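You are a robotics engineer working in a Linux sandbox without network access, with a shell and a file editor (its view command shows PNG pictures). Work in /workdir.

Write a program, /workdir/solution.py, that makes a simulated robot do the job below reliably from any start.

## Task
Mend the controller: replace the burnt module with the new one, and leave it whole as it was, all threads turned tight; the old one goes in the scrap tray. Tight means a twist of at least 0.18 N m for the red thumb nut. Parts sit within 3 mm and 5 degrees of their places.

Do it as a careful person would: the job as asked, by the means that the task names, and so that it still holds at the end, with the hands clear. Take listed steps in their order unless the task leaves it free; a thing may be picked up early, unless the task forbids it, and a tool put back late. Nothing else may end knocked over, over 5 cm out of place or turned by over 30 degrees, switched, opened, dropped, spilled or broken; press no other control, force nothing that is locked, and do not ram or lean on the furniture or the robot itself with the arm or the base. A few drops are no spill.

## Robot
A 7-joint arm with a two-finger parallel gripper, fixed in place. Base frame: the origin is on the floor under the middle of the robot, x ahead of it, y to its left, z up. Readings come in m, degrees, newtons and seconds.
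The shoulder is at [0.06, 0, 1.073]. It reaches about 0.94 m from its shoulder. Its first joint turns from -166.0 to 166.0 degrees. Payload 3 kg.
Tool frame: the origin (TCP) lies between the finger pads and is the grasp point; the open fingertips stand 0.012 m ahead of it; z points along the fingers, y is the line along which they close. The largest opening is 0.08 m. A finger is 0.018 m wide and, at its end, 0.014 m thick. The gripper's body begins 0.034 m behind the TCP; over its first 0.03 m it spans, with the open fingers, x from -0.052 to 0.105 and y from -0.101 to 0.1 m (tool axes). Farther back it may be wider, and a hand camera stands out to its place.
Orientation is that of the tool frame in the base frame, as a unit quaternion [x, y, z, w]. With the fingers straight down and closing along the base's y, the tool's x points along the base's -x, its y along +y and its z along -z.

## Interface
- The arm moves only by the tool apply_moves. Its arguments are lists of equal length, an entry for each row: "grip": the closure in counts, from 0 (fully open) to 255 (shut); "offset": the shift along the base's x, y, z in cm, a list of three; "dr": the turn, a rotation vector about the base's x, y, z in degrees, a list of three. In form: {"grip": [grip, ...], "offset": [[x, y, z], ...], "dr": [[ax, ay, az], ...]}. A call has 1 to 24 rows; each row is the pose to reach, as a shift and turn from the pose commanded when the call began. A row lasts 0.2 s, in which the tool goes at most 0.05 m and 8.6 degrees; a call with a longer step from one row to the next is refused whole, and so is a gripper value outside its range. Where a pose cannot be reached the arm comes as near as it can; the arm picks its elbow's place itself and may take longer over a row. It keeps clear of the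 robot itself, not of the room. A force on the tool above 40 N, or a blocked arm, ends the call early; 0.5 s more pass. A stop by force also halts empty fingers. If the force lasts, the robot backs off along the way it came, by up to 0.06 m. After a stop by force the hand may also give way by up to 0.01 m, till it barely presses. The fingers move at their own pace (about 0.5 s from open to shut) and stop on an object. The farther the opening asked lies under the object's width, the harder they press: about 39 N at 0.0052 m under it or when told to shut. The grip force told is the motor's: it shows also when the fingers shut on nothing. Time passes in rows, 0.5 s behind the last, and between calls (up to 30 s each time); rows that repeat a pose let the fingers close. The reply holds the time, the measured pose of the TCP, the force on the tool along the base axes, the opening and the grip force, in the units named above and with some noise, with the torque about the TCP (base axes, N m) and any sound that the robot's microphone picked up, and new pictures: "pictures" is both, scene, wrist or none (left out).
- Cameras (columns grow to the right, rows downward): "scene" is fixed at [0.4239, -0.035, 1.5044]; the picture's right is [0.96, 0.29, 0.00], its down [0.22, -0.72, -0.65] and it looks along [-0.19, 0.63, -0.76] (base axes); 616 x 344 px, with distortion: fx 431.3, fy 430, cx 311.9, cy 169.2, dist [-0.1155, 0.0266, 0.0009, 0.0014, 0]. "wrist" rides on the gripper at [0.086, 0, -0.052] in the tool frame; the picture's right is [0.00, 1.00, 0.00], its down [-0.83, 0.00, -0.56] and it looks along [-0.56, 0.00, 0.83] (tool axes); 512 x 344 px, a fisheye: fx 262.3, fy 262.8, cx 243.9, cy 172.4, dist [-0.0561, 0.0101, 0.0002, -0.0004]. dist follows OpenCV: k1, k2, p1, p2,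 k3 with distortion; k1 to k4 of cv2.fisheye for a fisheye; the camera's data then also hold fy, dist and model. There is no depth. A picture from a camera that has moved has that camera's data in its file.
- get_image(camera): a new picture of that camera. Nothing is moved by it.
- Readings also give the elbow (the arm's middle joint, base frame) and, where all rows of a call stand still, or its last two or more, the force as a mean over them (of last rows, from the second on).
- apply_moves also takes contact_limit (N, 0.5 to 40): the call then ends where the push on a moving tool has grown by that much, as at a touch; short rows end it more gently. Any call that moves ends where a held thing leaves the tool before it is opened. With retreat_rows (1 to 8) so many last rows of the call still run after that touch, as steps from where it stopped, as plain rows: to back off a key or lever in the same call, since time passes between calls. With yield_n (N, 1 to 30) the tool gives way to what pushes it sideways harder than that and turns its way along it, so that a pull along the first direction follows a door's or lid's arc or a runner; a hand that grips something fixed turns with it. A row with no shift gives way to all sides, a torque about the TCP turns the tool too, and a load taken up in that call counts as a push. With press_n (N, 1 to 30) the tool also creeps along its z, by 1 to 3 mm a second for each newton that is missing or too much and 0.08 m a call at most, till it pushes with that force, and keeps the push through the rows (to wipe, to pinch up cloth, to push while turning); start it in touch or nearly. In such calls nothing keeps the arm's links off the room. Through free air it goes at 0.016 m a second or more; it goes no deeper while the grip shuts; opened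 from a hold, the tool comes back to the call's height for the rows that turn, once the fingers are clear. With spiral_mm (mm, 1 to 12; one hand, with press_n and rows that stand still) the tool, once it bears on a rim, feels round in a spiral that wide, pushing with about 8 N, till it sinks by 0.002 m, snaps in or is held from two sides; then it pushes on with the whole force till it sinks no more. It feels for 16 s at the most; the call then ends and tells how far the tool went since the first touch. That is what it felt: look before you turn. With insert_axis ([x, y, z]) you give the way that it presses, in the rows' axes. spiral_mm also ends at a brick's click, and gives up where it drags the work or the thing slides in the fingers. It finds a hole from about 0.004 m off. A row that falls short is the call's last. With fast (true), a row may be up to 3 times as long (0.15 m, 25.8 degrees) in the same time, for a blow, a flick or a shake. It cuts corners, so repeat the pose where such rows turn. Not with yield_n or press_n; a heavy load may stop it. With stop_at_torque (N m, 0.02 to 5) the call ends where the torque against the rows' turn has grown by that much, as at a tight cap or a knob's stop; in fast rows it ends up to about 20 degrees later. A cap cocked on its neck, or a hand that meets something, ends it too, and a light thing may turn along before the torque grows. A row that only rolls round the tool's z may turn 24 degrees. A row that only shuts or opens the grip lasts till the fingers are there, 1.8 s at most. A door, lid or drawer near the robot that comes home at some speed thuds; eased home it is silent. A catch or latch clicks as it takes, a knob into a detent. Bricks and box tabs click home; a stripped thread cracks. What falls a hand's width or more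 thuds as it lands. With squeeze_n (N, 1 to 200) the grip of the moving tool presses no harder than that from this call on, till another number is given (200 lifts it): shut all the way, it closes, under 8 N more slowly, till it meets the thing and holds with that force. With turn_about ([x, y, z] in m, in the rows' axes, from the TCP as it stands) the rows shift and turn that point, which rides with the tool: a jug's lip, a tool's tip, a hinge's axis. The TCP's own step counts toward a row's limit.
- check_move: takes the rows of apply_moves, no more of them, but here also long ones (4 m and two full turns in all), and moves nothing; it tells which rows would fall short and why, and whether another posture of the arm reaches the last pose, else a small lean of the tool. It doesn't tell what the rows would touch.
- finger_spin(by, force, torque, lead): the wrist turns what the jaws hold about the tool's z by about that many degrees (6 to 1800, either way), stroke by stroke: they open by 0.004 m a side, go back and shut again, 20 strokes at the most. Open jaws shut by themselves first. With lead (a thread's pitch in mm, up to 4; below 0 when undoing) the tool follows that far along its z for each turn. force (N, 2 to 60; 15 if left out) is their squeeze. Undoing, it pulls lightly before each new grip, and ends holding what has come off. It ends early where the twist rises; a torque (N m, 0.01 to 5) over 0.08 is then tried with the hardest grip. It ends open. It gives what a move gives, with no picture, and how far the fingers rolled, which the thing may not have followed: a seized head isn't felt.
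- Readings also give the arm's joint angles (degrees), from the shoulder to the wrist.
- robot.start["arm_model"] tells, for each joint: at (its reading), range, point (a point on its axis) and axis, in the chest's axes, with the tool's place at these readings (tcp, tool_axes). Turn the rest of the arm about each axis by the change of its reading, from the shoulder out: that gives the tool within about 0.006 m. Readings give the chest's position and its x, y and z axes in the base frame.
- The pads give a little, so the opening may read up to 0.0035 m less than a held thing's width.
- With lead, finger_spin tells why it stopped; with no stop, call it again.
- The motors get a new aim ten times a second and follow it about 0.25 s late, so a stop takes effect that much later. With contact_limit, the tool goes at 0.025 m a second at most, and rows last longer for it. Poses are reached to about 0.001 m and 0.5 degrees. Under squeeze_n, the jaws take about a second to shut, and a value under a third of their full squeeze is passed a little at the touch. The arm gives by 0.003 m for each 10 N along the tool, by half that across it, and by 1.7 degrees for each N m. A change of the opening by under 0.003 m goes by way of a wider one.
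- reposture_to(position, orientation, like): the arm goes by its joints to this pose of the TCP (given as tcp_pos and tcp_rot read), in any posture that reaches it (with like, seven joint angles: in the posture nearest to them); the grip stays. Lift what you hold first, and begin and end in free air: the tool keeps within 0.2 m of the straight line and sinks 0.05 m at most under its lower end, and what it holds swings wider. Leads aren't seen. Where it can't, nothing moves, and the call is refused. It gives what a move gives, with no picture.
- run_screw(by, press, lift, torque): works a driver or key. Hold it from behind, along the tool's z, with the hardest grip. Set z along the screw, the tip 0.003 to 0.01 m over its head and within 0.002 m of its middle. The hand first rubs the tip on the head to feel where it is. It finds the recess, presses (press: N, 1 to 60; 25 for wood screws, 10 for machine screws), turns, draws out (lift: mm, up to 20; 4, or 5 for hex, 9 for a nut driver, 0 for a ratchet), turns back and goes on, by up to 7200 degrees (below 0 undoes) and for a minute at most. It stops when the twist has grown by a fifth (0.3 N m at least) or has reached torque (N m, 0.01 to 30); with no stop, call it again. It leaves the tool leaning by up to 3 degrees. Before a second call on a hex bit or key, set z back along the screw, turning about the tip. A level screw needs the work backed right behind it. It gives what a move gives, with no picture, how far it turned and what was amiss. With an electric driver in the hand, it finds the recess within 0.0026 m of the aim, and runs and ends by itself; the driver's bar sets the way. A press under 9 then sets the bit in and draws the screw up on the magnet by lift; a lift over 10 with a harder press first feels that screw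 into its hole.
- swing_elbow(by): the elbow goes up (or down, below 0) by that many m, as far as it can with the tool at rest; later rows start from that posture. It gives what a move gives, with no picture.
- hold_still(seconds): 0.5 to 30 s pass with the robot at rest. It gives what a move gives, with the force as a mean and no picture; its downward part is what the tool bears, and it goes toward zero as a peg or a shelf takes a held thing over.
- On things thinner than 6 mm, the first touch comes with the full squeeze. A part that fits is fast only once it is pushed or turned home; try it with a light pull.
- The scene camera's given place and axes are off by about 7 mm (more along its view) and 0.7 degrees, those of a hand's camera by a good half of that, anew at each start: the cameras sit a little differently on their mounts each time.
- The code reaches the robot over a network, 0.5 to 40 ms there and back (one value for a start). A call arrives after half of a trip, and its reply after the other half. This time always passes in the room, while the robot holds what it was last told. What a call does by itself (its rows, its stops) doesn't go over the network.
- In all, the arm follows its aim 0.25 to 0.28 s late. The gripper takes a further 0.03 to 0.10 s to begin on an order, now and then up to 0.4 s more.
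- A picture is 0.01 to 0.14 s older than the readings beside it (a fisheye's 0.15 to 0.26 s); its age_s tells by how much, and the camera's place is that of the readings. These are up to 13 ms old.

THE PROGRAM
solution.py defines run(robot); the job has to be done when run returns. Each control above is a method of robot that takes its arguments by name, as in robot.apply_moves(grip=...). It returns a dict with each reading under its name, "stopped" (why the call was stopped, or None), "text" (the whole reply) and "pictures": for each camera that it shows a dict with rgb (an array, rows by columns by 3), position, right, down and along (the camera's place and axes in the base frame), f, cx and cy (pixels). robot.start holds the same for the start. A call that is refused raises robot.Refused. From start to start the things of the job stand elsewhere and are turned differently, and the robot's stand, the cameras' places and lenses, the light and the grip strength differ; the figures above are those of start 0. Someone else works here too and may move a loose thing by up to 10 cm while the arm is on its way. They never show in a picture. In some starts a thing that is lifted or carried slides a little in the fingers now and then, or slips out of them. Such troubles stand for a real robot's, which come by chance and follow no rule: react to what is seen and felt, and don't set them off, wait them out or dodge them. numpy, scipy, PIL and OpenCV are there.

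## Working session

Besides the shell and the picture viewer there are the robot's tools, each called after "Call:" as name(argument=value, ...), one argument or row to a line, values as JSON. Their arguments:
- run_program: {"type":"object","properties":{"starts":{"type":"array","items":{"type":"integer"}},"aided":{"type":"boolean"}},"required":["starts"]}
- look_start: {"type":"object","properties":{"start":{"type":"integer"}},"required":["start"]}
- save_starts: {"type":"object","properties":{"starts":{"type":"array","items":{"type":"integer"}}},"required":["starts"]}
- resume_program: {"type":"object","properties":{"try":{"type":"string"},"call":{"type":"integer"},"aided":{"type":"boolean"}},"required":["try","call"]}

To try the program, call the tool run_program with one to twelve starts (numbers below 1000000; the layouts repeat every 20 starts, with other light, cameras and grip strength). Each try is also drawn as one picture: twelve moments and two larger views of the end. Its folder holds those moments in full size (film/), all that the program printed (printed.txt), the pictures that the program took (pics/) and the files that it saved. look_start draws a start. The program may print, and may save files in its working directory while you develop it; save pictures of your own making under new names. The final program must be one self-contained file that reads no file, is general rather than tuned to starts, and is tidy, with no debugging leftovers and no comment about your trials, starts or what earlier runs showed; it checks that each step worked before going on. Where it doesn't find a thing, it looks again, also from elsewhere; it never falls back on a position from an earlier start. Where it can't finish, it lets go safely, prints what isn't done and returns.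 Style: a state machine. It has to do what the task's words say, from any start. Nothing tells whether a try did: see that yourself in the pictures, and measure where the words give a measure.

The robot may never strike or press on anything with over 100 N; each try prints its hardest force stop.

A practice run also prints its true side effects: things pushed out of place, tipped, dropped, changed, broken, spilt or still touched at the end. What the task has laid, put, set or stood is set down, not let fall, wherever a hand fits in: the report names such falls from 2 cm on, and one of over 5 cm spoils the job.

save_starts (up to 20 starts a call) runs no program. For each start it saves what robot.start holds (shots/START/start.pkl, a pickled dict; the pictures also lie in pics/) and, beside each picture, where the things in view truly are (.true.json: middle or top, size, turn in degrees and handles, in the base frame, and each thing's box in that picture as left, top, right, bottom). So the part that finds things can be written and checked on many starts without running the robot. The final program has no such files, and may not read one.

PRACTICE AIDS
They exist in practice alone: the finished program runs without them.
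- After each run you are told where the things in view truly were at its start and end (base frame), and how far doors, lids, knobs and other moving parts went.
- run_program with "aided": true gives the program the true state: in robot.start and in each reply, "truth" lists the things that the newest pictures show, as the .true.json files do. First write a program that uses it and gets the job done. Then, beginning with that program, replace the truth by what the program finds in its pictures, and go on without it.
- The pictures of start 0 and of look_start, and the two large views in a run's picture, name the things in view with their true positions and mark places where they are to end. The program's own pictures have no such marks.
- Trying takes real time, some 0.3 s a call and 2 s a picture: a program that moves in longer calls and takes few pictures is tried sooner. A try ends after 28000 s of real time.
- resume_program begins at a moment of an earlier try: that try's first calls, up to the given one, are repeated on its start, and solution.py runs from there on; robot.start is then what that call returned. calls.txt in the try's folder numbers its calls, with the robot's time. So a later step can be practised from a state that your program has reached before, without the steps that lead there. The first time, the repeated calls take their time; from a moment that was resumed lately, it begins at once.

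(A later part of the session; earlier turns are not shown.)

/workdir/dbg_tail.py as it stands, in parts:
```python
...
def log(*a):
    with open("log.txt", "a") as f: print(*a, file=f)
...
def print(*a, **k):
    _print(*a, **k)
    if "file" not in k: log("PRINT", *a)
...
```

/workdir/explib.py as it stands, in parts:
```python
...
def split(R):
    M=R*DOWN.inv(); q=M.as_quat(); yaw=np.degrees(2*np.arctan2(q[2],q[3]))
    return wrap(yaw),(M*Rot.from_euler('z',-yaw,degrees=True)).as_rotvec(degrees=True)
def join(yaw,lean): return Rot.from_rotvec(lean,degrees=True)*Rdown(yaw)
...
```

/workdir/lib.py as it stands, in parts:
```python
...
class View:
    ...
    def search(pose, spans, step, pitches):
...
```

Call:
run_program(
  starts=[103,204,306,407,508,609,712,815,916,1017,1120,1221],
  aided=true,
)

```text
start 103: the program ran to its end; ended at 1286 s after 402 calls; force stops 0; side effects: none; picture: runs/010_start103/film.png
truly, at the start (base frame, m): power module middle [0.392, 0.491, 0.799], turned -45.0 degrees; new module middle [0.178, 0.545, 0.76], turned 13.0 degrees; power module middle [0.463, 0.421, 0.799], turned -45.0 degrees; clamp bar middle [0.428, 0.456, 0.81], turned -45.0 degrees; red thumb nut middle [0.359, 0.525, 0.822], turned -45.0 degrees; red thumb nut middle [0.497, 0.387, 0.822], turned -45.0 degrees; burnt module middle [0.428, 0.456, 0.799], turned -45.0 degrees; scrap tray top [0.552, 0.291, 0.744], turned 122.0 degrees; scrap tray middle [0.552, 0.291, 0.752], turned 122.0 degrees
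truly, at the end (base frame, m): power module middle [0.39, 0.489, 0.799], turned -44.0 degrees; new module middle [0.426, 0.454, 0.799], turned -44.0 degrees; power module middle [0.461, 0.419, 0.799], turned -44.0 degrees; clamp bar middle [0.426, 0.455, 0.81], turned -44.0 degrees; red thumb nut middle [0.356, 0.522, 0.822], turned 27.0 degrees; red thumb nut middle [0.496, 0.385, 0.822], turned 113.0 degrees; burnt module middle [0.552, 0.288, 0.758], turned -13.0 degrees; scrap tray top [0.552, 0.291, 0.744], turned 122.0 degrees; heater controller block middle [0.426, 0.454, 0.782], turned -44.0 degrees; pink foam pad middle [0.213, 0.496, 0.746], turned -74.0 degrees; scrap tray middle [0.552, 0.291, 0.752], turned 122.0 degrees; leaflet middle [0.613, 0.651, 0.873], turned -38.0 degrees; orange plug middle [0.184, 0.701, 0.746], turned -45.0 degrees; orange lead middle [0.092, 0.644, 0.743]
Could not put a thumb nut aside this time: there is no room to set the thumb nut down.
Done: the new module is in, both nuts are tight and the burnt module is in the tray.

start 204: the program ran to its end; ended at 1170 s after 439 calls; force stops 0; side effects: none; picture: runs/010_start204/film.png
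truly, at the start (base frame, m): power module middle [0.43, 0.625, 0.799], turned 0.0 degrees; new module middle [0.341, 0.514, 0.766], turned -176.0 degrees; power module middle [0.53, 0.625, 0.799], turned 0.0 degrees; clamp bar middle [0.48, 0.625, 0.81], turned 0.0 degrees; red thumb nut middle [0.382, 0.625, 0.822], turned 0.0 degrees; red thumb nut middle [0.578, 0.625, 0.822], turned 0.0 degrees; burnt module middle [0.48, 0.625, 0.799], turned 0.0 degrees; scrap tray top [0.543, 0.484, 0.744], turned -115.0 degrees; scrap tray middle [0.543, 0.484, 0.752], turned -115.0 degrees; pink foam pad middle [0.31, 0.528, 0.746], turned 5.0 degrees; heater controller block middle [0.48, 0.625, 0.782], turned 0.0 degrees
truly, at the end (base frame, m): power module middle [0.432, 0.621, 0.799], turned -3.0 degrees; new module middle [0.481, 0.618, 0.799], turned -3.0 degrees; power module middle [0.532, 0.615, 0.799], turned -3.0 degrees; clamp bar middle [0.482, 0.619, 0.81], turned 177.0 degrees; red thumb nut middle [0.384, 0.624, 0.822], turned 149.0 degrees; red thumb nut middle [0.223, 0.649, 0.747], turned 129.0 degrees; burnt module middle [0.543, 0.482, 0.758], turned -10.0 degrees; scrap tray top [0.543, 0.484, 0.744], turned -115.0 degrees; orange plug middle [0.134, 0.626, 0.746], turned 0.0 degrees; orange plug middle [0.086, 0.626, 0.746], turned 0.0 degrees; pink foam pad middle [0.31, 0.528, 0.746], turned 5.0 degrees; orange lead middle [0.11, 0.521, 0.743]; black plug middle [0.036, 0.622, 0.746], turned 0.0 degrees; black plug middle [-0.012, 0.622, 0.746], turned 0.0 degrees; heater controller block middle [0.482, 0.618, 0.782], turned -3.0 degrees; black lead middle [0.012, 0.517, 0.743]
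Could not put a thumb nut aside this time: the controller is no longer where it was.
Could not put a thumb nut on its stud this time: something is in the hand's way.
Could not put a thumb nut on its stud this time: something is in the hand's way.
Could not put a thumb nut on its stud this time: something is in the hand's way.
Could not put a thumb nut on its stud this time: something is in the hand's way.
Could not put a thumb nut on its stud this time: something is in the hand's way.
Could not put a thumb nut on its stud this time: something is in the hand's way.
Could not put a thumb nut on its stud this time: something is in the hand's way.
Not finished. The step that is due: put a thumb nut on its stud.

start 306: the program ran to its end; ended at 1300 s after 368 calls; force stops 0; side effects: none; picture: runs/010_start306/film.png
truly, at the start (base frame, m): power module middle [0.428, 0.527, 0.799], turned -45.0 degrees; new module middle [0.23, 0.594, 0.754], turned -75.0 degrees; power module middle [0.499, 0.456, 0.799], turned -45.0 degrees; clamp bar middle [0.463, 0.491, 0.81], turned -45.0 degrees; red thumb nut middle [0.394, 0.561, 0.822], turned -45.0 degrees; red thumb nut middle [0.532, 0.422, 0.822], turned -45.0 degrees; burnt module middle [0.463, 0.491, 0.799], turned -45.0 degrees; scrap tray top [0.374, 0.388, 0.744], turned -106.0 degrees; scrap tray middle [0.374, 0.388, 0.752], turned -106.0 degrees
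truly, at the end (base frame, m): power module middle [0.427, 0.526, 0.799], turned -45.0 degrees; new module middle [0.462, 0.491, 0.799], turned -45.0 degrees; power module middle [0.498, 0.455, 0.799], turned -45.0 degrees; clamp bar middle [0.463, 0.491, 0.81], turned 135.0 degrees; red thumb nut middle [0.393, 0.56, 0.822], turned 7.0 degrees; red thumb nut middle [0.532, 0.422, 0.822], turned -77.0 degrees; burnt module middle [0.375, 0.383, 0.758], turned -45.0 degrees; scrap tray top [0.374, 0.388, 0.744], turned -106.0 degrees; heater controller block middle [0.462, 0.491, 0.782], turned -45.0 degrees; scrap tray middle [0.374, 0.388, 0.752], turned -106.0 degrees; pink foam pad middle [0.222, 0.526, 0.746], turned -33.0 degrees; leaflet middle [0.607, 0.707, 0.873], turned -50.0 degrees; orange plug middle [0.219, 0.737, 0.746], turned -45.0 degrees; orange lead middle [0.128, 0.679, 0.743]
Done: the new module is in, both nuts are tight and the burnt module is in the tray.

start 407: the program ran to its end; ended at 1321 s after 412 calls; force stops 0; side effects: none; picture: runs/010_start407/film.png
truly, at the start (base frame, m): power module middle [0.392, 0.562, 0.799], turned -45.0 degrees; new module middle [0.275, 0.637, 0.766], turned -123.0 degrees; power module middle [0.463, 0.491, 0.799], turned -45.0 degrees; clamp bar middle [0.428, 0.527, 0.81], turned -45.0 degrees; red thumb nut middle [0.359, 0.596, 0.822], turned -45.0 degrees; red thumb nut middle [0.497, 0.457, 0.822], turned -45.0 degrees; burnt module middle [0.428, 0.527, 0.799], turned -45.0 degrees; scrap tray top [0.352, 0.418, 0.744], turned 17.0 degrees; scrap tray middle [0.352, 0.418, 0.752], turned 17.0 degrees; heater controller block middle [0.428, 0.527, 0.782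], turned -45.0 degrees; leaflet middle [0.558, 0.67, 0.873], turned -45.0 degrees; pink foam pad middle [0.242, 0.645, 0.746], turned -49.0 degrees
truly, at the end (base frame, m): power module middle [0.392, 0.56, 0.799], turned -46.0 degrees; new module middle [0.427, 0.524, 0.799], turned -46.0 degrees; power module middle [0.461, 0.488, 0.799], turned -46.0 degrees; clamp bar middle [0.427, 0.524, 0.81], turned -46.0 degrees; red thumb nut middle [0.359, 0.595, 0.822], turned 105.0 degrees; red thumb nut middle [0.495, 0.454, 0.822], turned 74.0 degrees; burnt module middle [0.349, 0.416, 0.758], turned -43.0 degrees; scrap tray top [0.352, 0.418, 0.744], turned 17.0 degrees; heater controller block middle [0.427, 0.524, 0.782], turned -46.0 degrees; scrap tray middle [0.352, 0.418, 0.752], turned 17.0 degrees; leaflet middle [0.558, 0.67, 0.873], turned -45.0 degrees; pink foam pad middle [0.242, 0.645, 0.746], turned -49.0 degrees; orange plug middle [0.184, 0.772, 0.746], turned -45.0 degrees; orange lead middle [0.092, 0.715, 0.743]
Could not fit the new module this time: something is in the hand's way.
Could not fit the new module this time: something is in the hand's way.
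Could not fit the new module this time: something is in the hand's way.
Could not fit the new module this time: something is in the hand's way.
Done: the new module is in, both nuts are tight and the burnt module is in the tray.

start 508: the program ran to its end; ended at 1365 s after 431 calls; force stops 0; side effects: none; picture: runs/010_start508/film.png
truly, at the start (base frame, m): power module middle [0.23, 0.725, 0.799], turned 0.0 degrees; new module middle [0.182, 0.529, 0.754], turned -155.0 degrees; power module middle [0.33, 0.725, 0.799], turned 0.0 degrees; clamp bar middle [0.28, 0.725, 0.81], turned 0.0 degrees; red thumb nut middle [0.182, 0.725, 0.822], turned 0.0 degrees; red thumb nut middle [0.378, 0.725, 0.822], turned 0.0 degrees; burnt module middle [0.28, 0.725, 0.799], turned 0.0 degrees; scrap tray top [0.332, 0.593, 0.744], turned -82.0 degrees; pink foam pad middle [0.11, 0.6, 0.746], turned 3.0 degrees; scrap tray middle [0.332, 0.593, 0.752], turned -82.0 degrees
truly, at the end (base frame, m): power module middle [0.227, 0.722, 0.799], turned 0.0 degrees; new module middle [0.276, 0.721, 0.799], turned 0.0 degrees; power module middle [0.326, 0.721, 0.799], turned 0.0 degrees; clamp bar middle [0.276, 0.722, 0.81], turned -1.0 degrees; red thumb nut middle [0.179, 0.722, 0.822], turned 131.0 degrees; red thumb nut middle [0.375, 0.721, 0.822], turned 169.0 degrees; burnt module middle [0.331, 0.591, 0.758], turned 9.0 degrees; scrap tray top [0.332, 0.593, 0.744], turned -82.0 degrees; heater controller block middle [0.277, 0.721, 0.782], turned 0.0 degrees; scrap tray middle [0.332, 0.593, 0.752], turned -82.0 degrees; pink foam pad middle [0.11, 0.6, 0.746], turned 3.0 degrees; leaflet middle [0.294, 0.951, 0.873],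 turned -6.0 degrees; orange plug middle [-0.066, 0.726, 0.746], turned 0.0 degrees; orange lead middle [-0.09, 0.621, 0.743]
Could not fit the new module this time: the new module did not go down into its place.
Done: the new module is in, both nuts are tight and the burnt module is in the tray.

start 609: the program ran to its end; ended at 1263 s after 387 calls; force stops 0; side effects: none; picture: runs/010_start609/film.png
truly, at the start (base frame, m): power module middle [0.675, 0.42, 0.799], turned -90.0 degrees; new module middle [0.617, 0.57, 0.754], turned -149.0 degrees; power module middle [0.675, 0.32, 0.799], turned -90.0 degrees; clamp bar middle [0.675, 0.37, 0.81], turned -90.0 degrees; red thumb nut middle [0.675, 0.468, 0.822], turned -90.0 degrees; red thumb nut middle [0.675, 0.272, 0.822], turned -90.0 degrees; burnt module middle [0.675, 0.37, 0.799], turned -90.0 degrees; scrap tray top [0.531, 0.24, 0.744], turned -80.0 degrees; scrap tray middle [0.531, 0.24, 0.752], turned -80.0 degrees
truly, at the end (base frame, m): power module middle [0.674, 0.42, 0.799], turned -90.0 degrees; new module middle [0.673, 0.37, 0.799], turned -90.0 degrees; power module middle [0.674, 0.32, 0.799], turned -90.0 degrees; clamp bar middle [0.674, 0.37, 0.81], turned -90.0 degrees; red thumb nut middle [0.674, 0.468, 0.822], turned 56.0 degrees; red thumb nut middle [0.673, 0.272, 0.822], turned -118.0 degrees; burnt module middle [0.532, 0.239, 0.758], turned -95.0 degrees; scrap tray top [0.531, 0.24, 0.744], turned -80.0 degrees; heater controller block middle [0.673, 0.37, 0.782], turned -90.0 degrees; scrap tray middle [0.531, 0.24, 0.752], turned -80.0 degrees; leaflet middle [0.854, 0.398, 0.873], turned -88.0 degrees; pink foam pad middle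 [0.55, 0.54, 0.746], turned -87.0 degrees; orange plug middle [0.676, 0.716, 0.746], turned -90.0 degrees; orange lead middle [0.571, 0.74, 0.743]
Done: the new module is in, both nuts are tight and the burnt module is in the tray.

start 712: the program ran to its end; ended at 971 s after 383 calls; force stops 1, the hardest at 40 N; side effects: none; picture: runs/010_start712/film.png
truly, at the start (base frame, m): power module middle [0.675, 0.35, 0.799], turned -45.0 degrees; new module middle [0.603, 0.466, 0.754], turned 178.0 degrees; power module middle [0.746, 0.279, 0.799], turned -45.0 degrees; clamp bar middle [0.711, 0.315, 0.81], turned -45.0 degrees; red thumb nut middle [0.641, 0.384, 0.822], turned -45.0 degrees; red thumb nut middle [0.78, 0.245, 0.822], turned -45.0 degrees; burnt module middle [0.711, 0.315, 0.799], turned -45.0 degrees; scrap tray top [0.578, 0.238, 0.744], turned -68.0 degrees; orange lead middle [0.375, 0.503, 0.743]; pink foam pad middle [0.502, 0.346, 0.746], turned -42.0 degrees; orange plug middle [0.467, 0.56, 0.746], turned -45.0 degrees; black lead middle [0.303, 0.569, 0.743]; orange plug middle [0.433, 0.594, 0.746], turned -45.0 degrees; black plug middle [0.395, 0.626, 0.746], turned -45.0 degrees; black plug middle [0.361, 0.66, 0.746], turned -45.0 degrees; scrap tray middle [0.578, 0.238, 0.752], turned -68.0 degrees
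truly, at the end (base frame, m): power module middle [0.675, 0.351, 0.799], turned -45.0 degrees; new module middle [0.71, 0.316, 0.799], turned -45.0 degrees; power module middle [0.745, 0.28, 0.799], turned -45.0 degrees; clamp bar middle [0.681, 0.288, 0.793], turned -46.0 degrees; red thumb nut middle [0.591, 0.33, 0.747], turned 138.0 degrees; red thumb nut middle [0.704, 0.165, 0.747], turned -60.0 degrees; burnt module middle [0.577, 0.236, 0.758], turned -38.0 degrees; scrap tray top [0.578, 0.238, 0.744], turned -68.0 degrees; pink foam pad middle [0.502, 0.346, 0.746], turned -42.0 degrees; scrap tray middle [0.578, 0.238, 0.752], turned -68.0 degrees; heater controller block middle [0.71, 0.315, 0.782], turned -45.0 degrees; orange lead middle [0.375, 0.503, 0.743]; orange plug middle [0.467, 0.56, 0.746], turned -45.0 degrees; leaflet middle [0.789, 0.483, 0.873], turned -44.0 degrees; orange plug middle [0.433, 0.594, 0.746], turned -45.0 degrees
Could not lay the clamp bar on its studs this time: the clamp bar was not found.
Could not lay the clamp bar on its studs this time: the fingers did not close on the clamp bar.
Could not lay the clamp bar on its studs this time: the fingers did not close on the clamp bar.
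Could not lay the clamp bar on its studs this time: the fingers did not close on the clamp bar.
Could not lay the clamp bar on its studs this time: there is no room to grip the clamp bar.
Could not lay the clamp bar on its studs this time: there is no room to grip the clamp bar.
Could not lay the clamp bar on its studs this time: there is no room to grip the clamp bar.
Not finished. The step that is due: look over the bench.

start 815: the program ran to its end; ended at 1177 s after 324 calls; force stops 0; side effects: none; picture: runs/010_start815/film.png
truly, at the start (base frame, m): power module middle [0.357, 0.598, 0.799], turned -45.0 degrees; new module middle [0.308, 0.441, 0.754], turned 134.0 degrees; power module middle [0.428, 0.527, 0.799], turned -45.0 degrees; clamp bar middle [0.392, 0.562, 0.81], turned -45.0 degrees; red thumb nut middle [0.323, 0.631, 0.822], turned -45.0 degrees; red thumb nut middle [0.462, 0.493, 0.822], turned -45.0 degrees; burnt module middle [0.392, 0.562, 0.799], turned -45.0 degrees; scrap tray top [0.382, 0.397, 0.744], turned -40.0 degrees; pink foam pad middle [0.184, 0.594, 0.746], turned -42.0 degrees; orange lead middle [0.057, 0.75, 0.743]; heater controller block middle [0.392, 0.562, 0.782], turned -45.0 degrees
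truly, at the end (base frame, m): power module middle [0.356, 0.595, 0.799], turned -45.0 degrees; new module middle [0.391, 0.561, 0.799], turned -45.0 degrees; power module middle [0.426, 0.525, 0.799], turned -45.0 degrees; clamp bar middle [0.39, 0.56, 0.81], turned -45.0 degrees; red thumb nut middle [0.321, 0.629, 0.822], turned 88.0 degrees; red thumb nut middle [0.46, 0.491, 0.822], turned 101.0 degrees; burnt module middle [0.382, 0.395, 0.758], turned -40.0 degrees; scrap tray top [0.382, 0.397, 0.744], turned -40.0 degrees; heater controller block middle [0.391, 0.56, 0.782], turned -45.0 degrees; scrap tray middle [0.382, 0.397, 0.752], turned -40.0 degrees; pink foam pad middle [0.184, 0.594, 0.746], turned -42.0 degrees; leaflet middle [0.546, 0.771, 0.873], turned -56.0 degrees; orange plug middle [0.148, 0.808, 0.746], turned -45.0 degrees; orange lead middle [0.057, 0.75, 0.743]
Done: the new module is in, both nuts are tight and the burnt module is in the tray.

start 916: the program ran to its end; ended at 1244 s after 390 calls; force stops 0; side effects: none; picture: runs/010_start916/film.png
truly, at the start (base frame, m): power module middle [0.499, 0.598, 0.799], turned -45.0 degrees; new module middle [0.644, 0.452, 0.754], turned -12.0 degrees; power module middle [0.569, 0.527, 0.799], turned -45.0 degrees; clamp bar middle [0.534, 0.562, 0.81], turned -45.0 degrees; red thumb nut middle [0.465, 0.631, 0.822], turned -45.0 degrees; red thumb nut middle [0.603, 0.493, 0.822], turned -45.0 degrees; burnt module middle [0.534, 0.562, 0.799], turned -45.0 degrees; scrap tray top [0.44, 0.465, 0.744], turned -132.0 degrees; scrap tray middle [0.44, 0.465, 0.752], turned -132.0 degrees; heater controller block middle [0.534, 0.562, 0.782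], turned -45.0 degrees
truly, at the end (base frame, m): power module middle [0.496, 0.595, 0.799], turned -47.0 degrees; new module middle [0.53, 0.558, 0.799], turned -47.0 degrees; power module middle [0.564, 0.521, 0.799], turned -47.0 degrees; clamp bar middle [0.531, 0.558, 0.81], turned 133.0 degrees; red thumb nut middle [0.464, 0.63, 0.822], turned 92.0 degrees; red thumb nut middle [0.597, 0.486, 0.822], turned -79.0 degrees; burnt module middle [0.441, 0.463, 0.758], turned -41.0 degrees; scrap tray top [0.44, 0.465, 0.744], turned -132.0 degrees; heater controller block middle [0.53, 0.558, 0.782], turned -47.0 degrees; scrap tray middle [0.44, 0.465, 0.752], turned -132.0 degrees; pink foam pad middle [0.325, 0.594, 0.746], turned -42.0 degrees; leaflet middle [0.707, 0.728, 0.873], turned -53.0 degrees; orange plug middle [0.29, 0.808, 0.746], turned -45.0 degrees; orange lead middle [0.198, 0.75, 0.743]
Done: the new module is in, both nuts are tight and the burnt module is in the tray.

start 1017: the program ran to its end; ended at 1251 s after 406 calls; force stops 0; side effects: none; picture: runs/010_start1017/film.png
truly, at the start (base frame, m): power module middle [0.322, 0.633, 0.799], turned -45.0 degrees; new module middle [0.337, 0.742, 0.754], turned -150.0 degrees; power module middle [0.392, 0.562, 0.799], turned -45.0 degrees; clamp bar middle [0.357, 0.598, 0.81], turned -45.0 degrees; red thumb nut middle [0.288, 0.667, 0.822], turned -45.0 degrees; red thumb nut middle [0.426, 0.528, 0.822], turned -45.0 degrees; burnt module middle [0.357, 0.598, 0.799], turned -45.0 degrees; scrap tray top [0.274, 0.495, 0.744], turned 172.0 degrees; scrap tray middle [0.274, 0.495, 0.752], turned 172.0 degrees
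truly, at the end (base frame, m): power module middle [0.321, 0.632, 0.799], turned -45.0 degrees; new module middle [0.357, 0.597, 0.799], turned -45.0 degrees; power module middle [0.392, 0.562, 0.799], turned -45.0 degrees; clamp bar middle [0.356, 0.598, 0.81], turned -45.0 degrees; red thumb nut middle [0.287, 0.666, 0.822], turned 105.0 degrees; red thumb nut middle [0.426, 0.528, 0.822], turned -40.0 degrees; burnt module middle [0.273, 0.495, 0.758], turned -39.0 degrees; scrap tray top [0.274, 0.495, 0.744], turned 172.0 degrees; heater controller block middle [0.356, 0.597, 0.782], turned -45.0 degrees; scrap tray middle [0.274, 0.495, 0.752], turned 172.0 degrees; pink foam pad middle [0.148, 0.629, 0.746], turned -42.0 degrees; leaflet middle [0.525, 0.803, 0.873], turned -40.0 degrees; orange plug middle [0.113, 0.843, 0.746], turned -45.0 degrees; orange lead middle [0.022, 0.785, 0.743]
Done: the new module is in, both nuts are tight and the burnt module is in the tray.

start 1120: the program ran to its end; ended at 1530 s after 557 calls; force stops 0; side effects: switch sink was pushed out of place; picture: runs/010_start1120/film.png
truly, at the start (base frame, m): power module middle [0.392, 0.562, 0.799], turned -45.0 degrees; new module middle [0.276, 0.613, 0.754], turned 85.0 degrees; power module middle [0.463, 0.491, 0.799], turned -45.0 degrees; clamp bar middle [0.428, 0.527, 0.81], turned -45.0 degrees; red thumb nut middle [0.359, 0.596, 0.822], turned -45.0 degrees; red thumb nut middle [0.497, 0.457, 0.822], turned -45.0 degrees; burnt module middle [0.428, 0.527, 0.799], turned -45.0 degrees; scrap tray top [0.41, 0.353, 0.744], turned -65.0 degrees; scrap tray middle [0.41, 0.353, 0.752], turned -65.0 degrees; heater controller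 block middle [0.428, 0.527, 0.782], turned -45.0 degrees; pink foam pad middle [0.219, 0.559, 0.746], turned -42.0 degrees
truly, at the end (base frame, m): power module middle [0.439, 0.477, 0.81], turned -6.0 degrees; new module middle [0.489, 0.472, 0.81], turned -6.0 degrees; power module middle [0.539, 0.466, 0.81], turned -6.0 degrees; clamp bar middle [0.488, 0.474, 0.82], turned -6.0 degrees; red thumb nut middle [0.392, 0.487, 0.833], turned -133.0 degrees; red thumb nut middle [0.587, 0.468, 0.832], turned 135.0 degrees; burnt module middle [0.41, 0.351, 0.758], turned -51.0 degrees; scrap tray top [0.41, 0.353, 0.744], turned -65.0 degrees; orange plug middle [0.184, 0.772, 0.746], turned -45.0 degrees; orange plug middle [0.15, 0.806, 0.746], turned -45.0 degrees; black plug middle [0.112, 0.839, 0.746], turned -45.0 degrees; orange lead middle [0.092, 0.715, 0.743]; black plug middle [0.078, 0.873, 0.746], turned -45.0 degrees; leaflet middle [0.505, 0.717, 0.873], turned -41.0 degrees; pink foam pad middle [0.219, 0.559, 0.746], turned -42.0 degrees; black lead middle [0.02, 0.781, 0.743]
Could not tighten a thumb nut this time: it did not come down tight on the bar.
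Could not put a thumb nut on its stud this time: the thumb nut slipped out of the fingers.
Could not put a thumb nut on its stud this time: the controller is no longer where it was.
Could not find a thing this time: the thumb nut slipped out of the fingers.
Could not find a thing this time: the controller was not found.
Could not find a thing this time: the controller was not found.
Could not find a thing this time: the controller was not found.
Not finished. The step that is due: find a thing.

start 1221: the program ran to its end; ended at 1156 s after 360 calls; force stops 0; side effects: none; picture: runs/010_start1221/film.png
truly, at the start (base frame, m): power module middle [0.357, 0.668, 0.799], turned -45.0 degrees; new module middle [0.173, 0.744, 0.754], turned -79.0 degrees; power module middle [0.428, 0.598, 0.799], turned -45.0 degrees; clamp bar middle [0.392, 0.633, 0.81], turned -45.0 degrees; red thumb nut middle [0.323, 0.702, 0.822], turned -45.0 degrees; red thumb nut middle [0.462, 0.564, 0.822], turned -45.0 degrees; burnt module middle [0.392, 0.633, 0.799], turned -45.0 degrees; scrap tray top [0.334, 0.501, 0.744], turned 120.0 degrees; scrap tray middle [0.334, 0.501, 0.752], turned 120.0 degrees; heater controller block middle [0.392, 0.633, 0.782], turned -45.0 degrees
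truly, at the end (base frame, m): power module middle [0.358, 0.667, 0.799], turned -45.0 degrees; new module middle [0.393, 0.631, 0.799], turned -45.0 degrees; power module middle [0.428, 0.596, 0.799], turned -45.0 degrees; clamp bar middle [0.393, 0.632, 0.81], turned -45.0 degrees; red thumb nut middle [0.324, 0.701, 0.822], turned 94.0 degrees; red thumb nut middle [0.462, 0.562, 0.822], turned 17.0 degrees; burnt module middle [0.335, 0.499, 0.758], turned -45.0 degrees; scrap tray top [0.334, 0.501, 0.744], turned 120.0 degrees; heater controller block middle [0.393, 0.632, 0.782], turned -45.0 degrees; scrap tray middle [0.334, 0.501, 0.752], turned 120.0 degrees; pink foam pad middle [0.184, 0.665, 0.746], turned -42.0 degrees; leaflet middle [0.501, 0.805, 0.873], turned -56.0 degrees; orange plug middle [0.148, 0.878, 0.746], turned -45.0 degrees; orange lead middle [0.057, 0.821, 0.743]
Done: the new module is in, both nuts are tight and the burnt module is in the tray.
```

```bash
cd /workdir; sed -n '/START_NUT/,$p' runs/010_start1120/log.txt | grep -v "pic\|refit\|recognise" | cut -c1-235 | head -130
```

```text
STATE t=719 START_NUT thumb nut
      apply t=721 [-97.4 -32.9 100.4] yaw 79.9 lean 0.2 F [0.6, 0.4, 1.0] gap 24.5/0 q7 -52  
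      apply t=724 [-98.4 -34.5 100.4] yaw -0.3 lean 0.0 F [0.1, 0.1, -0.3] gap 24.5/0 q7 23  
  inspect True thumb nut at [-97.5 -34.6  11.1] yaw 106.1 tilt 0.0 ERR [-0.1 -0.5  0.2] dyaw -50.9 true tilt 0
  grasp thumb nut Site (array([-97.5, -34.6,  16.1]), 'yaw -15 lean 0 open 0.035 room 4.1') 0.2s
      apply t=726 [-97.6 -34.7  61.1] yaw -15.2 lean 0.4 F [-0.8, -0.4, 0.4] gap 24.5/0 q7 37  
      apply t=727 [-97.5 -34.7  61.1] yaw -15.2 lean 0.4 F [-0.5, 0.2, 0.5] gap 35.8/0 q7 37  
      apply t=729 [-96.8 -34.2  36.7] yaw -15.2 lean 0.4 F [-0.4, 0.5, -0.3] gap 35.8/0 q7 37 {'contact_limit': 6} 
      apply t=731 [-96.7 -34.6  16.2] yaw -15.2 lean 0.4 F [0.0, 0.8, 0.3] gap 35.8/0 q7 37 {'contact_limit': 6} 
      apply t=732 [-96.7 -34.6  16.2] yaw -15.2 lean 0.4 F [-0.1, -0.3, -0.8] gap 35.8/0 q7 37 {'contact_limit': 10} 
      apply t=733 [-96.7 -34.6  16.2] yaw -15.2 lean 0.4 F [0.2, -0.3, 0.6] gap 35.8/0 q7 37 {'contact_limit': 10} 
      apply t=734 [-97.8 -35.2  16. ] yaw -15.2 lean 0.2 F [0.3, 0.1, 0.2] gap 24.4/41 q7 36  
    in hand 0.51 shift [ 0.2 -0.  -0.7] pitch 0.0 thumb nut at [-97.8 -34.8  11.8] yaw 106.1 tilt 0.1 ERR [-0.4 -0.7 -0.1] dyaw -50.9 true tilt 0
      apply t=736 [-97.5 -34.7  38.9] yaw -15.2 lean 0.2 F [-0.3, -0.4, -0.6] gap 24.4/41 q7 36 {'contact_limit': 12} 
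    in hand 0.55 shift [ 0.5  0.2 -0.5] pitch -1.0 thumb nut at [-97.8 -34.8  35.2] yaw 106.1 tilt 1.0 ERR [-0.4 -0.6  1.3] dyaw -50.9 true tilt 0
    hold [-0.6 -0.   4.9] thumb nut at [-97.4 -34.2  34. ] yaw 106.1 tilt 0.1 ERR [-0.   0.   0.1] dyaw -50.9 true tilt 0
      apply t=739 [-97.9  -0.9  84.5] yaw -1.2 lean 0.2 F [0.1, -0.2, -0.1] gap 24.4/41 q7 22  
    in hand 0.64 shift [0.5 0.5 0.2] pitch 1.0 thumb nut at [-98.4  -1.   80.1] yaw 120.1 tilt 1.1 ERR [-0.3 -1.6  0.2] dyaw -50.9 true tilt 0
    hold [-0.6 -0.   4.9] thumb nut at [-97.9  -0.3  79.6] yaw 120.1 tilt 0.2 ERR [ 0.2 -0.8 -0.3] dyaw -50.9 true tilt 0
      apply t=742 [-98.2  -0.8  60.5] yaw -1.1 lean 0.2 F [0.9, 0.5, -1.2] gap 24.4/41 q7 22 {'contact_limit': 8} 
    in hand 0.58 shift [ 0.3  0.8 -0. ] pitch 1.0 thumb nut at [-99.   -0.7  56.4] yaw 120.2 tilt 1.1 ERR [-0.7 -1.3  0.4] dyaw -50.9 true tilt 0
    hold [-0.6 -0.   4.9] thumb nut at [-98.2  -0.2  55.6] yaw 120.2 tilt 0.2 ERR [ 0.1 -0.8 -0.3] dyaw -50.9 true tilt 0
      apply t=743 [-98.8  -1.   58.2] yaw -1.3 lean 0.3 F [-0.4, -0.6, -0.9] gap 24.4/41 q7 23 {'contact_limit': 10} 
      apply t=744 [-98.4  -0.6  58.6] yaw -1.2 lean 0.3 F [0.3, 0.3, -0.5] gap 24.4/41 q7 23 {'contact_limit': 10} 
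      apply t=745 [-97.3   0.1  55.3] yaw -1.2 lean 0.3 F [-1.0, 0.6, 0.6] gap 24.4/41 q7 23 {'contact_limit': 3.5} stopped in row 4: the force on the tool changed by as much as was asked; the commanded pose now lies on the row's line,
      apply t=747 [-98.1   0.   54.9] yaw -1.2 lean 0.3 F [-0.7, 0.3, 1.0] gap 24.4/41 q7 23 {'contact_limit': 3.5} stopped in row 4: the force on the tool changed by as much as was asked; the commanded pose now lies on the row's line,
    in hand 0.57 shift [-0.   0.2  0.3] pitch 1.0 thumb nut at [-98.3   0.4  50.5] yaw 120.1 tilt 0.8 ERR [-0.2  0.   0.6] dyaw -49.9 true tilt 0
    hold [-0.6 -0.   4.9] thumb nut at [-98.    0.6  50. ] yaw 120.1 tilt 0.4 ERR [0.1 0.3 0.1] dyaw -49.9 true tilt 0
      apply t=753 [-97.6  -1.5  52.4] yaw -0.9 lean 0.5 F [0.1, 0.3, -0.4] gap 24.4/41 q7 23 {'press_n': 6, 'insert_axis': [0, 0, -1], 'spiral_mm': 4} the tool went since the first touch: [-0.0005, -0.001, 0.0001] | stopped in row 4: i
      apply t=754 [-97.7  -1.5  52.3] yaw -0.9 lean 0.5 F [0.2, -0.2, -0.6] gap 33.4/0 q7 23  
  release thumb nut at [-97.6  -0.9  47.5] yaw 120.4 tilt 0.6 ERR [-0.3 -0.5  0.6] dyaw -50.6 true tilt 0
      apply t=755 [-97.7  -1.7  74.9] yaw -0.9 lean 0.5 F [-0.5, -0.4, -0.2] gap 33.4/0 q7 23  
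      apply t=757 [-97.7  -1.9  94.5] yaw -0.9 lean 0.5 F [0.8, 0.3, 0.1] gap 33.4/0 q7 23  
STATE t=757 FIND_THING thumb nut
      apply t=758 [-97.8  -1.  137.2] yaw 0.1 lean 0.2 F [0.0, 0.5, 0.0] gap 33.4/0 q7 21  
      apply t=761 [-97.5  -0.3 137.1] yaw 80.0 lean 0.3 F [0.5, -0.3, -0.2] gap 33.4/0 q7 -53  
  inspect True thumb nut at [-98.4   0.   46.5] yaw 119.0 tilt 0.0 ERR [-1.1 -0.4 -0.5] dyaw -52.0 true tilt 0
STATE t=761 TIGHTEN_NUT thumb nut
      apply t=764 [-97.2   0.   96.3] yaw -0.1 lean 0.3 F [0.0, -0.2, -0.2] gap 33.4/0 q7 21  
      apply t=765 [-97.3  -0.1  96.3] yaw -0.1 lean 0.3 F [-0.8, 0.3, -0.1] gap 40.1/0 q7 21  
      apply t=768 [-97.9   0.4  71.7] yaw -0.1 lean 0.3 F [0.1, -0.4, 0.3] gap 40.1/0 q7 21 {'contact_limit': 6} 
      apply t=770 [-98.2   0.7  51.9] yaw -0.1 lean 0.3 F [0.4, 0.0, -0.2] gap 40.1/0 q7 21 {'contact_limit': 6} 
      apply t=770 [-98.2   0.7  52. ] yaw -0.1 lean 0.3 F [0.2, 0.4, 0.2] gap 40.1/0 q7 21 {'contact_limit': 10} 
      apply t=771 [-97.5   0.   51.1] yaw -0.1 lean 0.3 F [-0.5, 0.0, 0.7] gap 40.1/0 q7 21 {'contact_limit': 10} 
      finge t=833 [-97.8  -0.1  48.1] yaw -110.7 lean 0.3 F [0.1, -0.6, 0.4] gap 38.3/0 q7 119 {'by': 1800, 'lead': 1.0, 'force': 20, 'torque': 0.27} fingers rolled: 1010.0 | strokes: 7
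      finge t=892 [-99.1  -0.8  47. ] yaw -111.4 lean 0.5 F [0.4, -0.3, -0.1] gap 38.3/0 q7 119 {'by': 1800, 'lead': 1.0, 'force': 20, 'torque': 0.27} fingers rolled: 900.0 | strokes: 6
      finge t=926 [-98.   -1.5  47. ] yaw 20.7 lean 0.3 F [0.2, -0.4, -0.2] gap 38.3/0 q7 4 {'by': 1800, 'lead': 1.0, 'force': 20, 'torque': 0.27} fingers rolled: 285.0 | strokes: 4 | stopped: the twist at the wrist rose to the torque 
      apply t=928 [-98.   -1.5  47. ] yaw 20.7 lean 0.3 F [0.6, -0.1, -0.9] gap 44.1/0 q7 4  
      apply t=929 [-98.   -1.2  69.4] yaw 20.7 lean 0.3 F [-0.2, -0.2, -0.2] gap 44.1/0 q7 4  
      apply t=930 [-98.8  -1.7  89.5] yaw 20.7 lean 0.3 F [0.0, -0.6, -0.8] gap 44.1/0 q7 4  
      apply t=932 [-98.3  -0.8 130.8] yaw -0.3 lean 0.1 F [-0.3, 0.7, -0.2] gap 44.1/0 q7 22  
      apply t=935 [-98.3  -0.3 130.6] yaw 79.7 lean 0.2 F [0.5, -0.6, 0.9] gap 44.1/0 q7 -52  
  inspect True thumb nut at [-98.5  -0.2  40.8] yaw -3.4 tilt 0.0 ERR [ 0.3 -0.3 -0.2] dyaw -129.9 true tilt 0
STATE t=935 START_NUT thumb nut
      apply t=938 [ 98.5 -35.5 100.6] yaw -0.3 lean 0.3 F [-1.0, -0.8, 0.2] gap 44.1/0 q7 4  
      apply t=941 [ 98.7 -35.1 100.1] yaw -80.1 lean 0.1 F [-0.6, -0.6, 0.4] gap 44.1/0 q7 78  
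  inspect True thumb nut at [ 98.  -35.5  11. ] yaw 143.4 tilt 0.0 ERR [-0.1 -0.3 -1. ] dyaw -42.1 true tilt 0
  grasp thumb nut Site (array([ 98. , -35.5,  16. ]), 'yaw 15 lean 0 open 0.035 room 4.0') 0.1s
      apply t=945 [ 97.8 -35.3  61.1] yaw 14.1 lean 0.3 F [-0.7, 0.3, 0.7] gap 44.1/0 q7 -8  
      apply t=946 [ 97.8 -35.3  61.1] yaw 14.1 lean 0.3 F [-0.1, -0.5, 0.5] gap 35.5/0 q7 -8  
      apply t=948 [ 98.  -35.3  35.7] yaw 14.1 lean 0.3 F [0.4, 0.3, -0.3] gap 35.5/0 q7 -7 {'contact_limit': 6} 
      apply t=950 [ 97.3 -35.3  15.6] yaw 14.1 lean 0.3 F [-0.4, -0.2, -0.7] gap 35.5/0 q7 -6 {'contact_limit': 6} 
      apply t=951 [ 97.3 -35.3  15.6] yaw 14.1 lean 0.3 F [-1.0, 0.1, -0.5] gap 35.5/0 q7 -6 {'contact_limit': 10} 
      apply t=952 [ 98.5 -35.1  16.7] yaw 14.5 lean 0.1 F [-1.0, -0.1, 0.0] gap 35.5/0 q7 -7 {'contact_limit': 10} 
      apply t=953 [ 98.5 -35.   16.8] yaw 14.5 lean 0.1 F [0.2, 0.5, 0.5] gap 24.3/41 q7 -7  
    in hand 0.55 shift [-0.3  0.2 -0.8] pitch -0.5 thumb nut at [ 98.3 -35.2  11.8] yaw 143.4 tilt 0.5 ERR [ 0.2  0.  -0.2] dyaw -41.1 true tilt 0
      apply t=955 [ 98.9 -35.8  40.6] yaw 14.5 lean 0.1 F [0.6, -1.0, -0.3] gap 24.3/41 q7 -8 {'contact_limit': 12} 
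    in hand 0.59 shift [-0.   0.3 -0.7] pitch -0.5 thumb nut at [ 98.4 -36.   36.3] yaw 143.4 tilt 1.0 ERR [-0.4 -0.1  0.3] dyaw -41.1 true tilt 0
    hold [0.3 0.  5.8] thumb nut at [ 98.9 -36.1  34.8] yaw 143.4 tilt 0.1 ERR [ 0.1 -0.2 -1.2] dyaw -41.1 true tilt 0
      apply t=958 [99.  -0.  87.2] yaw 5.9 lean 0.1 F [0.8, 0.3, -0.3] gap 24.3/41 q7 -2  
    in hand 0.64 shift [ 0.   0.  -0.2] pitch -0.0 thumb nut at [98.8 -0.1 82.4] yaw 134.9 tilt 0.5 ERR [ 0.4 -0.3  0.4] dyaw -41.6 true tilt 1
    hold [0.3 0.  5.8] thumb nut at [99.1 -0.3 81.4] yaw 134.9 tilt 0.1 ERR [ 0.7 -0.5 -0.6] dyaw -41.6 true tilt 1
      apply t=960 [98.3  0.2 62. ] yaw 5.9 lean 0.1 F [0.2, 0.3, -0.2] gap 24.3/41 q7 -1 {'contact_limit': 8} 
    in hand 0.63 shift [ 0.2  0.  -0.3] pitch 1.5 thumb nut at [98.  -0.1 57.2] yaw 134.8 tilt 1.0 ERR [-0.  -0.7  0.2] dyaw -41.6 true tilt 1
    hold [0.3 0.  5.8] thumb nut at [98.3 -0.1 56.2] yaw 134.8 tilt 0.1 ERR [ 0.2 -0.7 -0.8] dyaw -41.6 true tilt 1
      apply t=962 [98.7 -0.5 61. ] yaw 5.9 lean 0.1 F [0.6, 0.1, 0.1] gap 24.3/41 q7 -1 {'contact_limit': 10} 
      apply t=963 [98.2  0.6 59.8] yaw 5.9 lean 0.1 F [0.7, 0.5, 0.4] gap 24.3/42 q7 -1 {'contact_limit': 10} 
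      apply t=964 [98.   0.5 55.2] yaw 5.9 lean 0.1 F [-0.2, 1.1, 0.8] gap 24.3/41 q7 -1 {'contact_limit': 3.5} stopped in row 5: the force on the tool changed by as much as was asked; the commanded pose now lies on the row's line, as 
      apply t=965 [98.   0.5 55.1] yaw 5.9 lean 0.1 F [0.8, -0.8, 1.0] gap 24.3/41 q7 -1 {'contact_limit': 3.5} stopped in row 3: the force on the tool changed by as much as was asked; the commanded pose now lies on the row's line, as 
    in hand 0.62 shift [-0.  -0.  -0.2] pitch -0.0 thumb nut at [97.8  0.4 50.3] yaw 134.9 tilt 0.5 ERR [-0.  -0.3  0.3] dyaw -41.6 true tilt 1
    hold [0.3 0.  5.8] thumb nut at [98.1  0.2 49.3] yaw 134.9 tilt 0.1 ERR [ 0.2 -0.5 -0.7] dyaw -41.6 true tilt 1
      apply t=983 [100.5  -6.7  52.4] yaw 6.6 lean 0.6 F [-1.4, 1.8, 7.8] gap 24.2/41 q7 -2 {'press_n': 6, 'insert_axis': [0, 0, -1], 'spiral_mm': 4} the tool went since the first touch: [-0.0033, -0.0064, -0.0019]
      apply t=985 [100.4  -6.7  52.4] yaw 6.7 lean 0.5 F [0.1, 0.3, -0.1] gap 33.0/0 q7 -2  
  release thumb nut at [100.5  -6.9  46.6] yaw 135.5 tilt 0.5 ERR [-0.1 -0.5 -0.4] dyaw -38.0 true tilt 0
      apply t=986 [100.7  -8.1  70.3] yaw 6.7 lean 0.3 F [0.2, 0.4, 0.6] gap 33.0/0 q7 -2  
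      apply t=988 [100.7  -7.4  90.8] yaw 6.7 lean 0.3 F [0.0, -0.2, 0.4] gap 33.0/0 q7 -2  
STATE t=988 FIND_THING thumb nut
      apply t=989 [ 99.8  -7.4 132.4] yaw 0.0 lean 0.4 F [0.3, -0.6, 0.4] gap 33.0/0 q7 4  
      apply t=992 [100.9  -7.9 132.2] yaw 79.8 lean 0.5 F [1.0, -1.0, 0.1] gap 33.0/0 q7 -71  
  inspect True thumb nut at [98.6 -0.2 46.3] yaw 137.6 tilt 0.0 ERR [-0.4 -0.5 -0.7] dyaw -37.6 true tilt 0
STATE t=992 TIGHTEN_NUT thumb nut
      apply t=995 [99.  -0.4 91.7] yaw 0.0 lean 0.4 F [0.4, 0.4, -0.1] gap 33.0/0 q7 5  
      apply t=996 [99.1 -0.3 91.7] yaw 0.0 lean 0.4 F [-0.1, 0.3, 0.5] gap 40.2/0 q7 5  
      apply t=999 [98.2 -0.7 66.8] yaw 0.0 lean 0.4 F [0.1, -0.2, -0.3] gap 40.2/0 q7 6 {'contact_limit': 6} 
      apply t=1000 [98.4 -0.7 67. ] yaw 0.0 lean 0.4 F [-0.7, 0.5, -0.2] gap 40.2/0 q7 6 {'contact_limit': 10} 
      apply t=1000 [98.2 -0.3 67.7] yaw 0.0 lean 0.4 F [0.1, -0.3, -0.4] gap 40.2/0 q7 6 {'contact_limit': 10} 
      apply t=1002 [98.2 -0.3 48. ] yaw 0.0 lean 0.4 F [0.4, 0.0, 0.6] gap 40.2/0 q7 6 {'contact_limit': 6} 
      apply t=1004 [98.3 -0.4 48. ] yaw 0.0 lean 0.4 F [-0.2, -0.1, 0.3] gap 40.2/0 q7 6 {'contact_limit': 10} 
      apply t=1004 [98.2 -0.5 48. ] yaw 0.0 lean 0.3 F [-0.3, -0.6, 0.0] gap 40.2/0 q7 6 {'contact_limit': 10} 
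      apply t=1005 [98.  -0.3 49.1] yaw 0.0 lean 0.3 F [0.0, -0.8, -0.1] gap 40.2/0 q7 6 {'contact_limit': 10} 
      finge t=1067 [98.3  0.2 45.4] yaw -130.8 lean 0.8 F [-0.1, -0.4, -0.4] gap 38.9/0 q7 119 {'by': 1800, 'lead': 1.0, 'force': 20, 'torque': 0.27} fingers rolled: 1030.0 | strokes: 7
      finge t=1137 [99.2 -0.7 43.5] yaw -67.3 lean 0.3 F [-0.3, -0.4, 0.0] gap 39.8/0 q7 67 {'by': 1800, 'lead': 1.0, 'force': 20, 'torque': 0.27} fingers rolled: 897.0 | strokes: 7
      finge t=1192 [99.2 -1.2 38.4] yaw 40.2 lean 0.9 F [-1.2, 0.4, -0.1] gap 0.1/28 q7 -27 {'by': 1800, 'lead': 1.0, 'force': 20, 'torque': 0.27} fingers rolled: 473.0 | strokes: 4 | stopped: the grip shut on nothing
      apply t=1193 [99.2 -1.2 38.4] yaw 40.2 lean 0.9 F [0.4, -0.1, 0.5] gap 45.3/0 q7 -27  
      apply t=1195 [100.7  -0.8  61.4] yaw 40.2 lean 0.9 F [0.4, 0.2, 0.3] gap 45.3/0 q7 -28  
      apply t=1196 [99.5  0.8 80.6] yaw 40.2 lean 0.9 F [-0.1, -0.1, 0.5] gap 45.3/0 q7 -28  
      apply t=1198 [ 97.9  -0.2 130.9] yaw 0.0 lean 0.1 F [-0.3, -0.5, 0.0] gap 45.3/0 q7 7  
      apply t=1201 [ 98.5  -0.2 130.6] yaw -79.9 lean 0.3 F [-0.4, -0.3, -0.6] gap 45.3/0 q7 82  
  inspect True thumb nut at [93.1 24.6 41.2] yaw -11.8 tilt 55.3 ERR [0.1 1.9 1.4] dyaw -170.1 true tilt 0
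PRINT Could not tighten a thumb nut this time: it did not come down tight on the bar.
STATE t=1201 FIND_THING controller
      apply t=1203 [  0.2   0.8 130.3] yaw -79.9 lean 0.3 F [-0.1, -0.3, -0.1] gap 45.3/0 q7 92  
      apply t=1206 [  0.3   0.4 129.2] yaw 0.1 lean 0.1 F [0.8, -0.2, 0.2] gap 45.3/0 q7 18  
  inspect True controller at [0. 0. 0.] yaw 0.0 tilt 0.1 ERR [-0.7 -0.1 -1. ] dyaw -0.3 true tilt 0
STATE t=1206 SURVEY_BENCH None
      apply t=1209 [ 169.4 -152.7  173.6] yaw -0.0 lean 4.4 F [0.3, -0.2, -0.3] gap 45.3/0 q7 -10  
      apply t=1212 [ -0.1 -51.5 175.1] yaw -0.0 lean 4.4 F [0.0, -0.1, 0.5] gap 45.3/0 q7 11  
      apply t=1214 [-168.8 -153.1  174.5] yaw -0.0 lean 4.3 F [-1.6, -0.1, -1.4] gap 45.3/0 q7 28  
STATE t=1214 START_NUT thumb nut
      apply t=1221 [ 93.7  24.1 133.1] yaw -0.1 lean 0.2 F [-1.2, -0.6, -0.3] gap 45.3/0 q7 4  
      apply t=1224 [ 93.9  24.2 131.7] yaw 80.1 lean 0.3 F [-0.1, 0.2, 0.7] gap 45.3/0 q7 -71  
  inspect True thumb nut at [98.6 -0.5 41. ] yaw 51.7 tilt 39.6 ERR [-1.5  1.1  0.9] dyaw -100.4 true tilt 0
  grasp thumb nut Site (array([100.8,  -2.5,  48.9]), 'yaw 47 lean 30 open 0.035 room 4.7') 0.1s
      apply t=1227 [101.8  -2.1  94.1] yaw 47.4 lean 30.0 F [0.7, -0.5, -0.1] gap 45.3/0 q7 -67  
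      apply t=1228 [101.8  -2.1  94.1] yaw 47.4 lean 30.0 F [1.0, -0.2, -0.1] gap 35.6/0 q7 -67  
      apply t=1231 [108.4  -9.3  66.4] yaw 47.4 lean 30.0 F [0.3, -0.4, -0.7] gap 35.6/0 q7 -68 {'contact_limit': 6} 
      apply t=1232 [101.2  -2.1  48.9] yaw 47.4 lean 29.9 F [-0.6, 0.2, 0.7] gap 35.6/0 q7 -68 {'contact_limit': 6} 
      apply t=1234 [101.3  -2.1  48.9] yaw 47.3 lean 29.9 F [2.2, -0.4, 0.5] gap 24.0/41 q7 -68  
    in hand 0.50 shift [-7.6  0.5  5.6] pitch 34.5 thumb nut at [91.8  6.  40. ] yaw 53.1 tilt 5.1 ERR [-7.2  6.5 -0.8] dyaw -99.1 true tilt 0
      apply t=1236 [100.6  -2.7  53.1] yaw 47.5 lean 29.5 F [1.4, -3.6, -7.6] gap 24.1/41 q7 -67 {'contact_limit': 12} stopped in row 5: the force on the tool changed by as much as was asked; the commanded pose now lies on the row's li
```

```bash
cd /workdir && cat > st.py <<'E'
import sys,glob,re
# print the set-down sequences of a state
state=sys.argv[2]
for f in sorted(glob.glob('runs/%s*/log.txt'%sys.argv[1])):
    L=open(f).read().split('\n'); on=False; last=''; out=[]
    for l in L:
        if l.startswith('STATE'):
            if out: print(f[5:-8],' | '.join(out))
            out=[]; on=state in l
        if not on: continue
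        if l.startswith('    hold'): last=re.search(r'ERR (\[.*?\])',l); last=last and re.sub(r'\s+',' ',last.group(1))
        m=re.match(r"      apply t=(\d+) \[(.*?)\].*F \[(.*?)\].*q7 \S+ (\{.*?\})(.*)",l)
        if m and ("3.5" in m.group(4) or "limit': 7" in m.group(4) or 'press' in m.group(4)):
            p=re.sub(r'\s+',' ',m.group(2).strip())
            out.append(('SPIRAL ' if 'spiral' in m.group(4) else 'PRESS ' if 'press' in m.group(4) else '')+'t%s [%s] %s'%(m.group(1),p,(re.search(r'touch: (\[.*?\])',l) or [0,''])[1] if 'press' in m.group(4) else ('stop' if 'stopped' in m.group(5) else 'free')))
        if l.startswith('  release'): out.append('REL z=%s ERR %s'%(re.search(r'at \[(.*?)\]',l).group(1).split()[2],re.sub(r'\s+',' ',(re.search(r'ERR (\[.*?\])',l) or [0,''])[1])))
        if l.startswith('PRINT'): out.append(l[-40:])
E
python st.py 010 START_NUT | cut -c1-300
```

```text
010_start1017 t812 [-98. 0.2 55.2] stop | t813 [-98. 0.1 55.1] stop | SPIRAL t819 [-97.4 -0.8 52.1] [-0.0005, -0.0011, -0.0028] | REL z=46.5 ERR [-0.1 -0. -0.1]
010_start1017 t1042 [98.1 0.4 55.5] stop | t1043 [98.1 0.4 55.4] stop | SPIRAL t1048 [99.1 -0.6 52.2] [-0.0003, -0.0013, -0.0028] | REL z=47.3 ERR [-0.1 0.8 0.8]
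010_start103 t820 [-98.7 0.4 51.1] stop | REL z=46.6 ERR [0.1 1.3 0.1]
010_start103 t1079 [97.7 -0.8 50.5] stop | REL z=46.3 ERR [ 0.2 0.7 -0.1]
010_start1120 t745 [-97.3 0.1 55.3] stop | t747 [-98.1 0. 54.9] stop | SPIRAL t753 [-97.6 -1.5 52.4] [-0.0005, -0.001, 0.0001] | REL z=47.5 ERR [-0.3 -0.5 0.6]
010_start1120 t964 [98. 0.5 55.2] stop | t965 [98. 0.5 55.1] stop | SPIRAL t983 [100.5 -6.7 52.4] [-0.0033, -0.0064, -0.0019] | REL z=46.6 ERR [-0.1 -0.5 -0.4]
010_start1120 he thumb nut slipped out of the fingers.
010_start1120 he controller is no longer where it was.
010_start1221 t737 [-99. -1. 51.7] stop | REL z=47. ERR [-0.2 0.4 1.7]
010_start1221 t951 [98.1 0.6 55.5] stop | t952 [98.1 0.4 55.3] stop | SPIRAL t958 [97.4 -0.8 51.8] [-0.0012, -0.0005, -0.003] | REL z=46.6 ERR [ 0.3 -0.8 1.3]
010_start204 t779 [-97.9 -0.6 51.5] stop | REL z=47.1 ERR [-0.2 -0.3 0.5]
010_start204 is time: something is in the hand's way.
010_start204 is time: something is in the hand's way.
010_start204 is time: something is in the hand's way.
010_start204 is time: something is in the hand's way.
010_start204 is time: something is in the hand's way.
010_start204 is time: something is in the hand's way.
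010_start204 is time: something is in the hand's way.
010_start306 t787 [-97.9 -0.8 54.8] stop | t788 [-97.6 -0.8 53.9] stop | SPIRAL t795 [-96.9 -0.9 52.3] [0.0002, -0.0008, 0.0] | REL z=47.5 ERR [ 0.5 -0.4 0.6]
010_start306 t1054 [98.7 -0.4 51.9] stop | REL z=46.8 ERR [ 0.5 0.4 -0. ]
010_start407 t822 [-97.2 0.2 54.6] stop | t824 [-97.2 0.1 54.5] stop | SPIRAL t830 [-98.4 -1.3 50.8] [-0.0018, -0.0004, -0.0035] | REL z=46.4 ERR [-0.2 -0.9 0.2]
010_start407 t1035 [97.9 -1.4 52.] stop | REL z=47. ERR [-0.4 -0.5 0.7]
010_start508 t852 [-98.6 0.9 54.1] stop | t854 [-98.5 0.9 53.9] stop | SPIRAL t860 [-97.7 -0.7 50.9] [0.0005, -0.0018, -0.0027] | REL z=46. ERR [-0. 0.7 -1.4]
010_start508 t1165 [97.8 0.6 53.6] stop | t1167 [98.5 0.4 51.] stop | REL z=45.9 ERR [ 0.4 0.5 -1.6]
010_start609 t806 [-98.2 0. 52.9] stop | REL z=47.3 ERR [-0.5 0.6 -0.3]
010_start609 t1030 [97.7 0.3 56.2] stop | t1031 [97.8 0.2 56.2] stop | SPIRAL t1037 [98. -1.1 52.7] [-0.0015, -0.0005, -0.003] | REL z=47.1 ERR [ 0.3 1.1 -0.6]
010_start815 t690 [-97.8 -1. 51.9] stop | REL z=46.7 ERR [ 0.2 -0.8 -0.6]
010_start815 t934 [98.5 0. 52.4] stop | REL z=47.3 ERR [ 0.2 -0.5 -0. ]
010_start916 t778 [-98.5 0.6 53.5] stop | t779 [-98.4 0.6 53.4] stop | SPIRAL t785 [-98. -0.4 50.8] [-0.0004, -0.0011, -0.0025] | REL z=46.4 ERR [-0.4 0.6 -0.7]
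010_start916 t991 [97.8 -0.2 54.6] stop | t992 [98.3 -0.4 54.2] stop | SPIRAL t1008 [100. -7. 51.5] [-0.0035, -0.0053, -0.0001] | REL z=46.9 ERR [-0.5 -0.4 -0.1]
```

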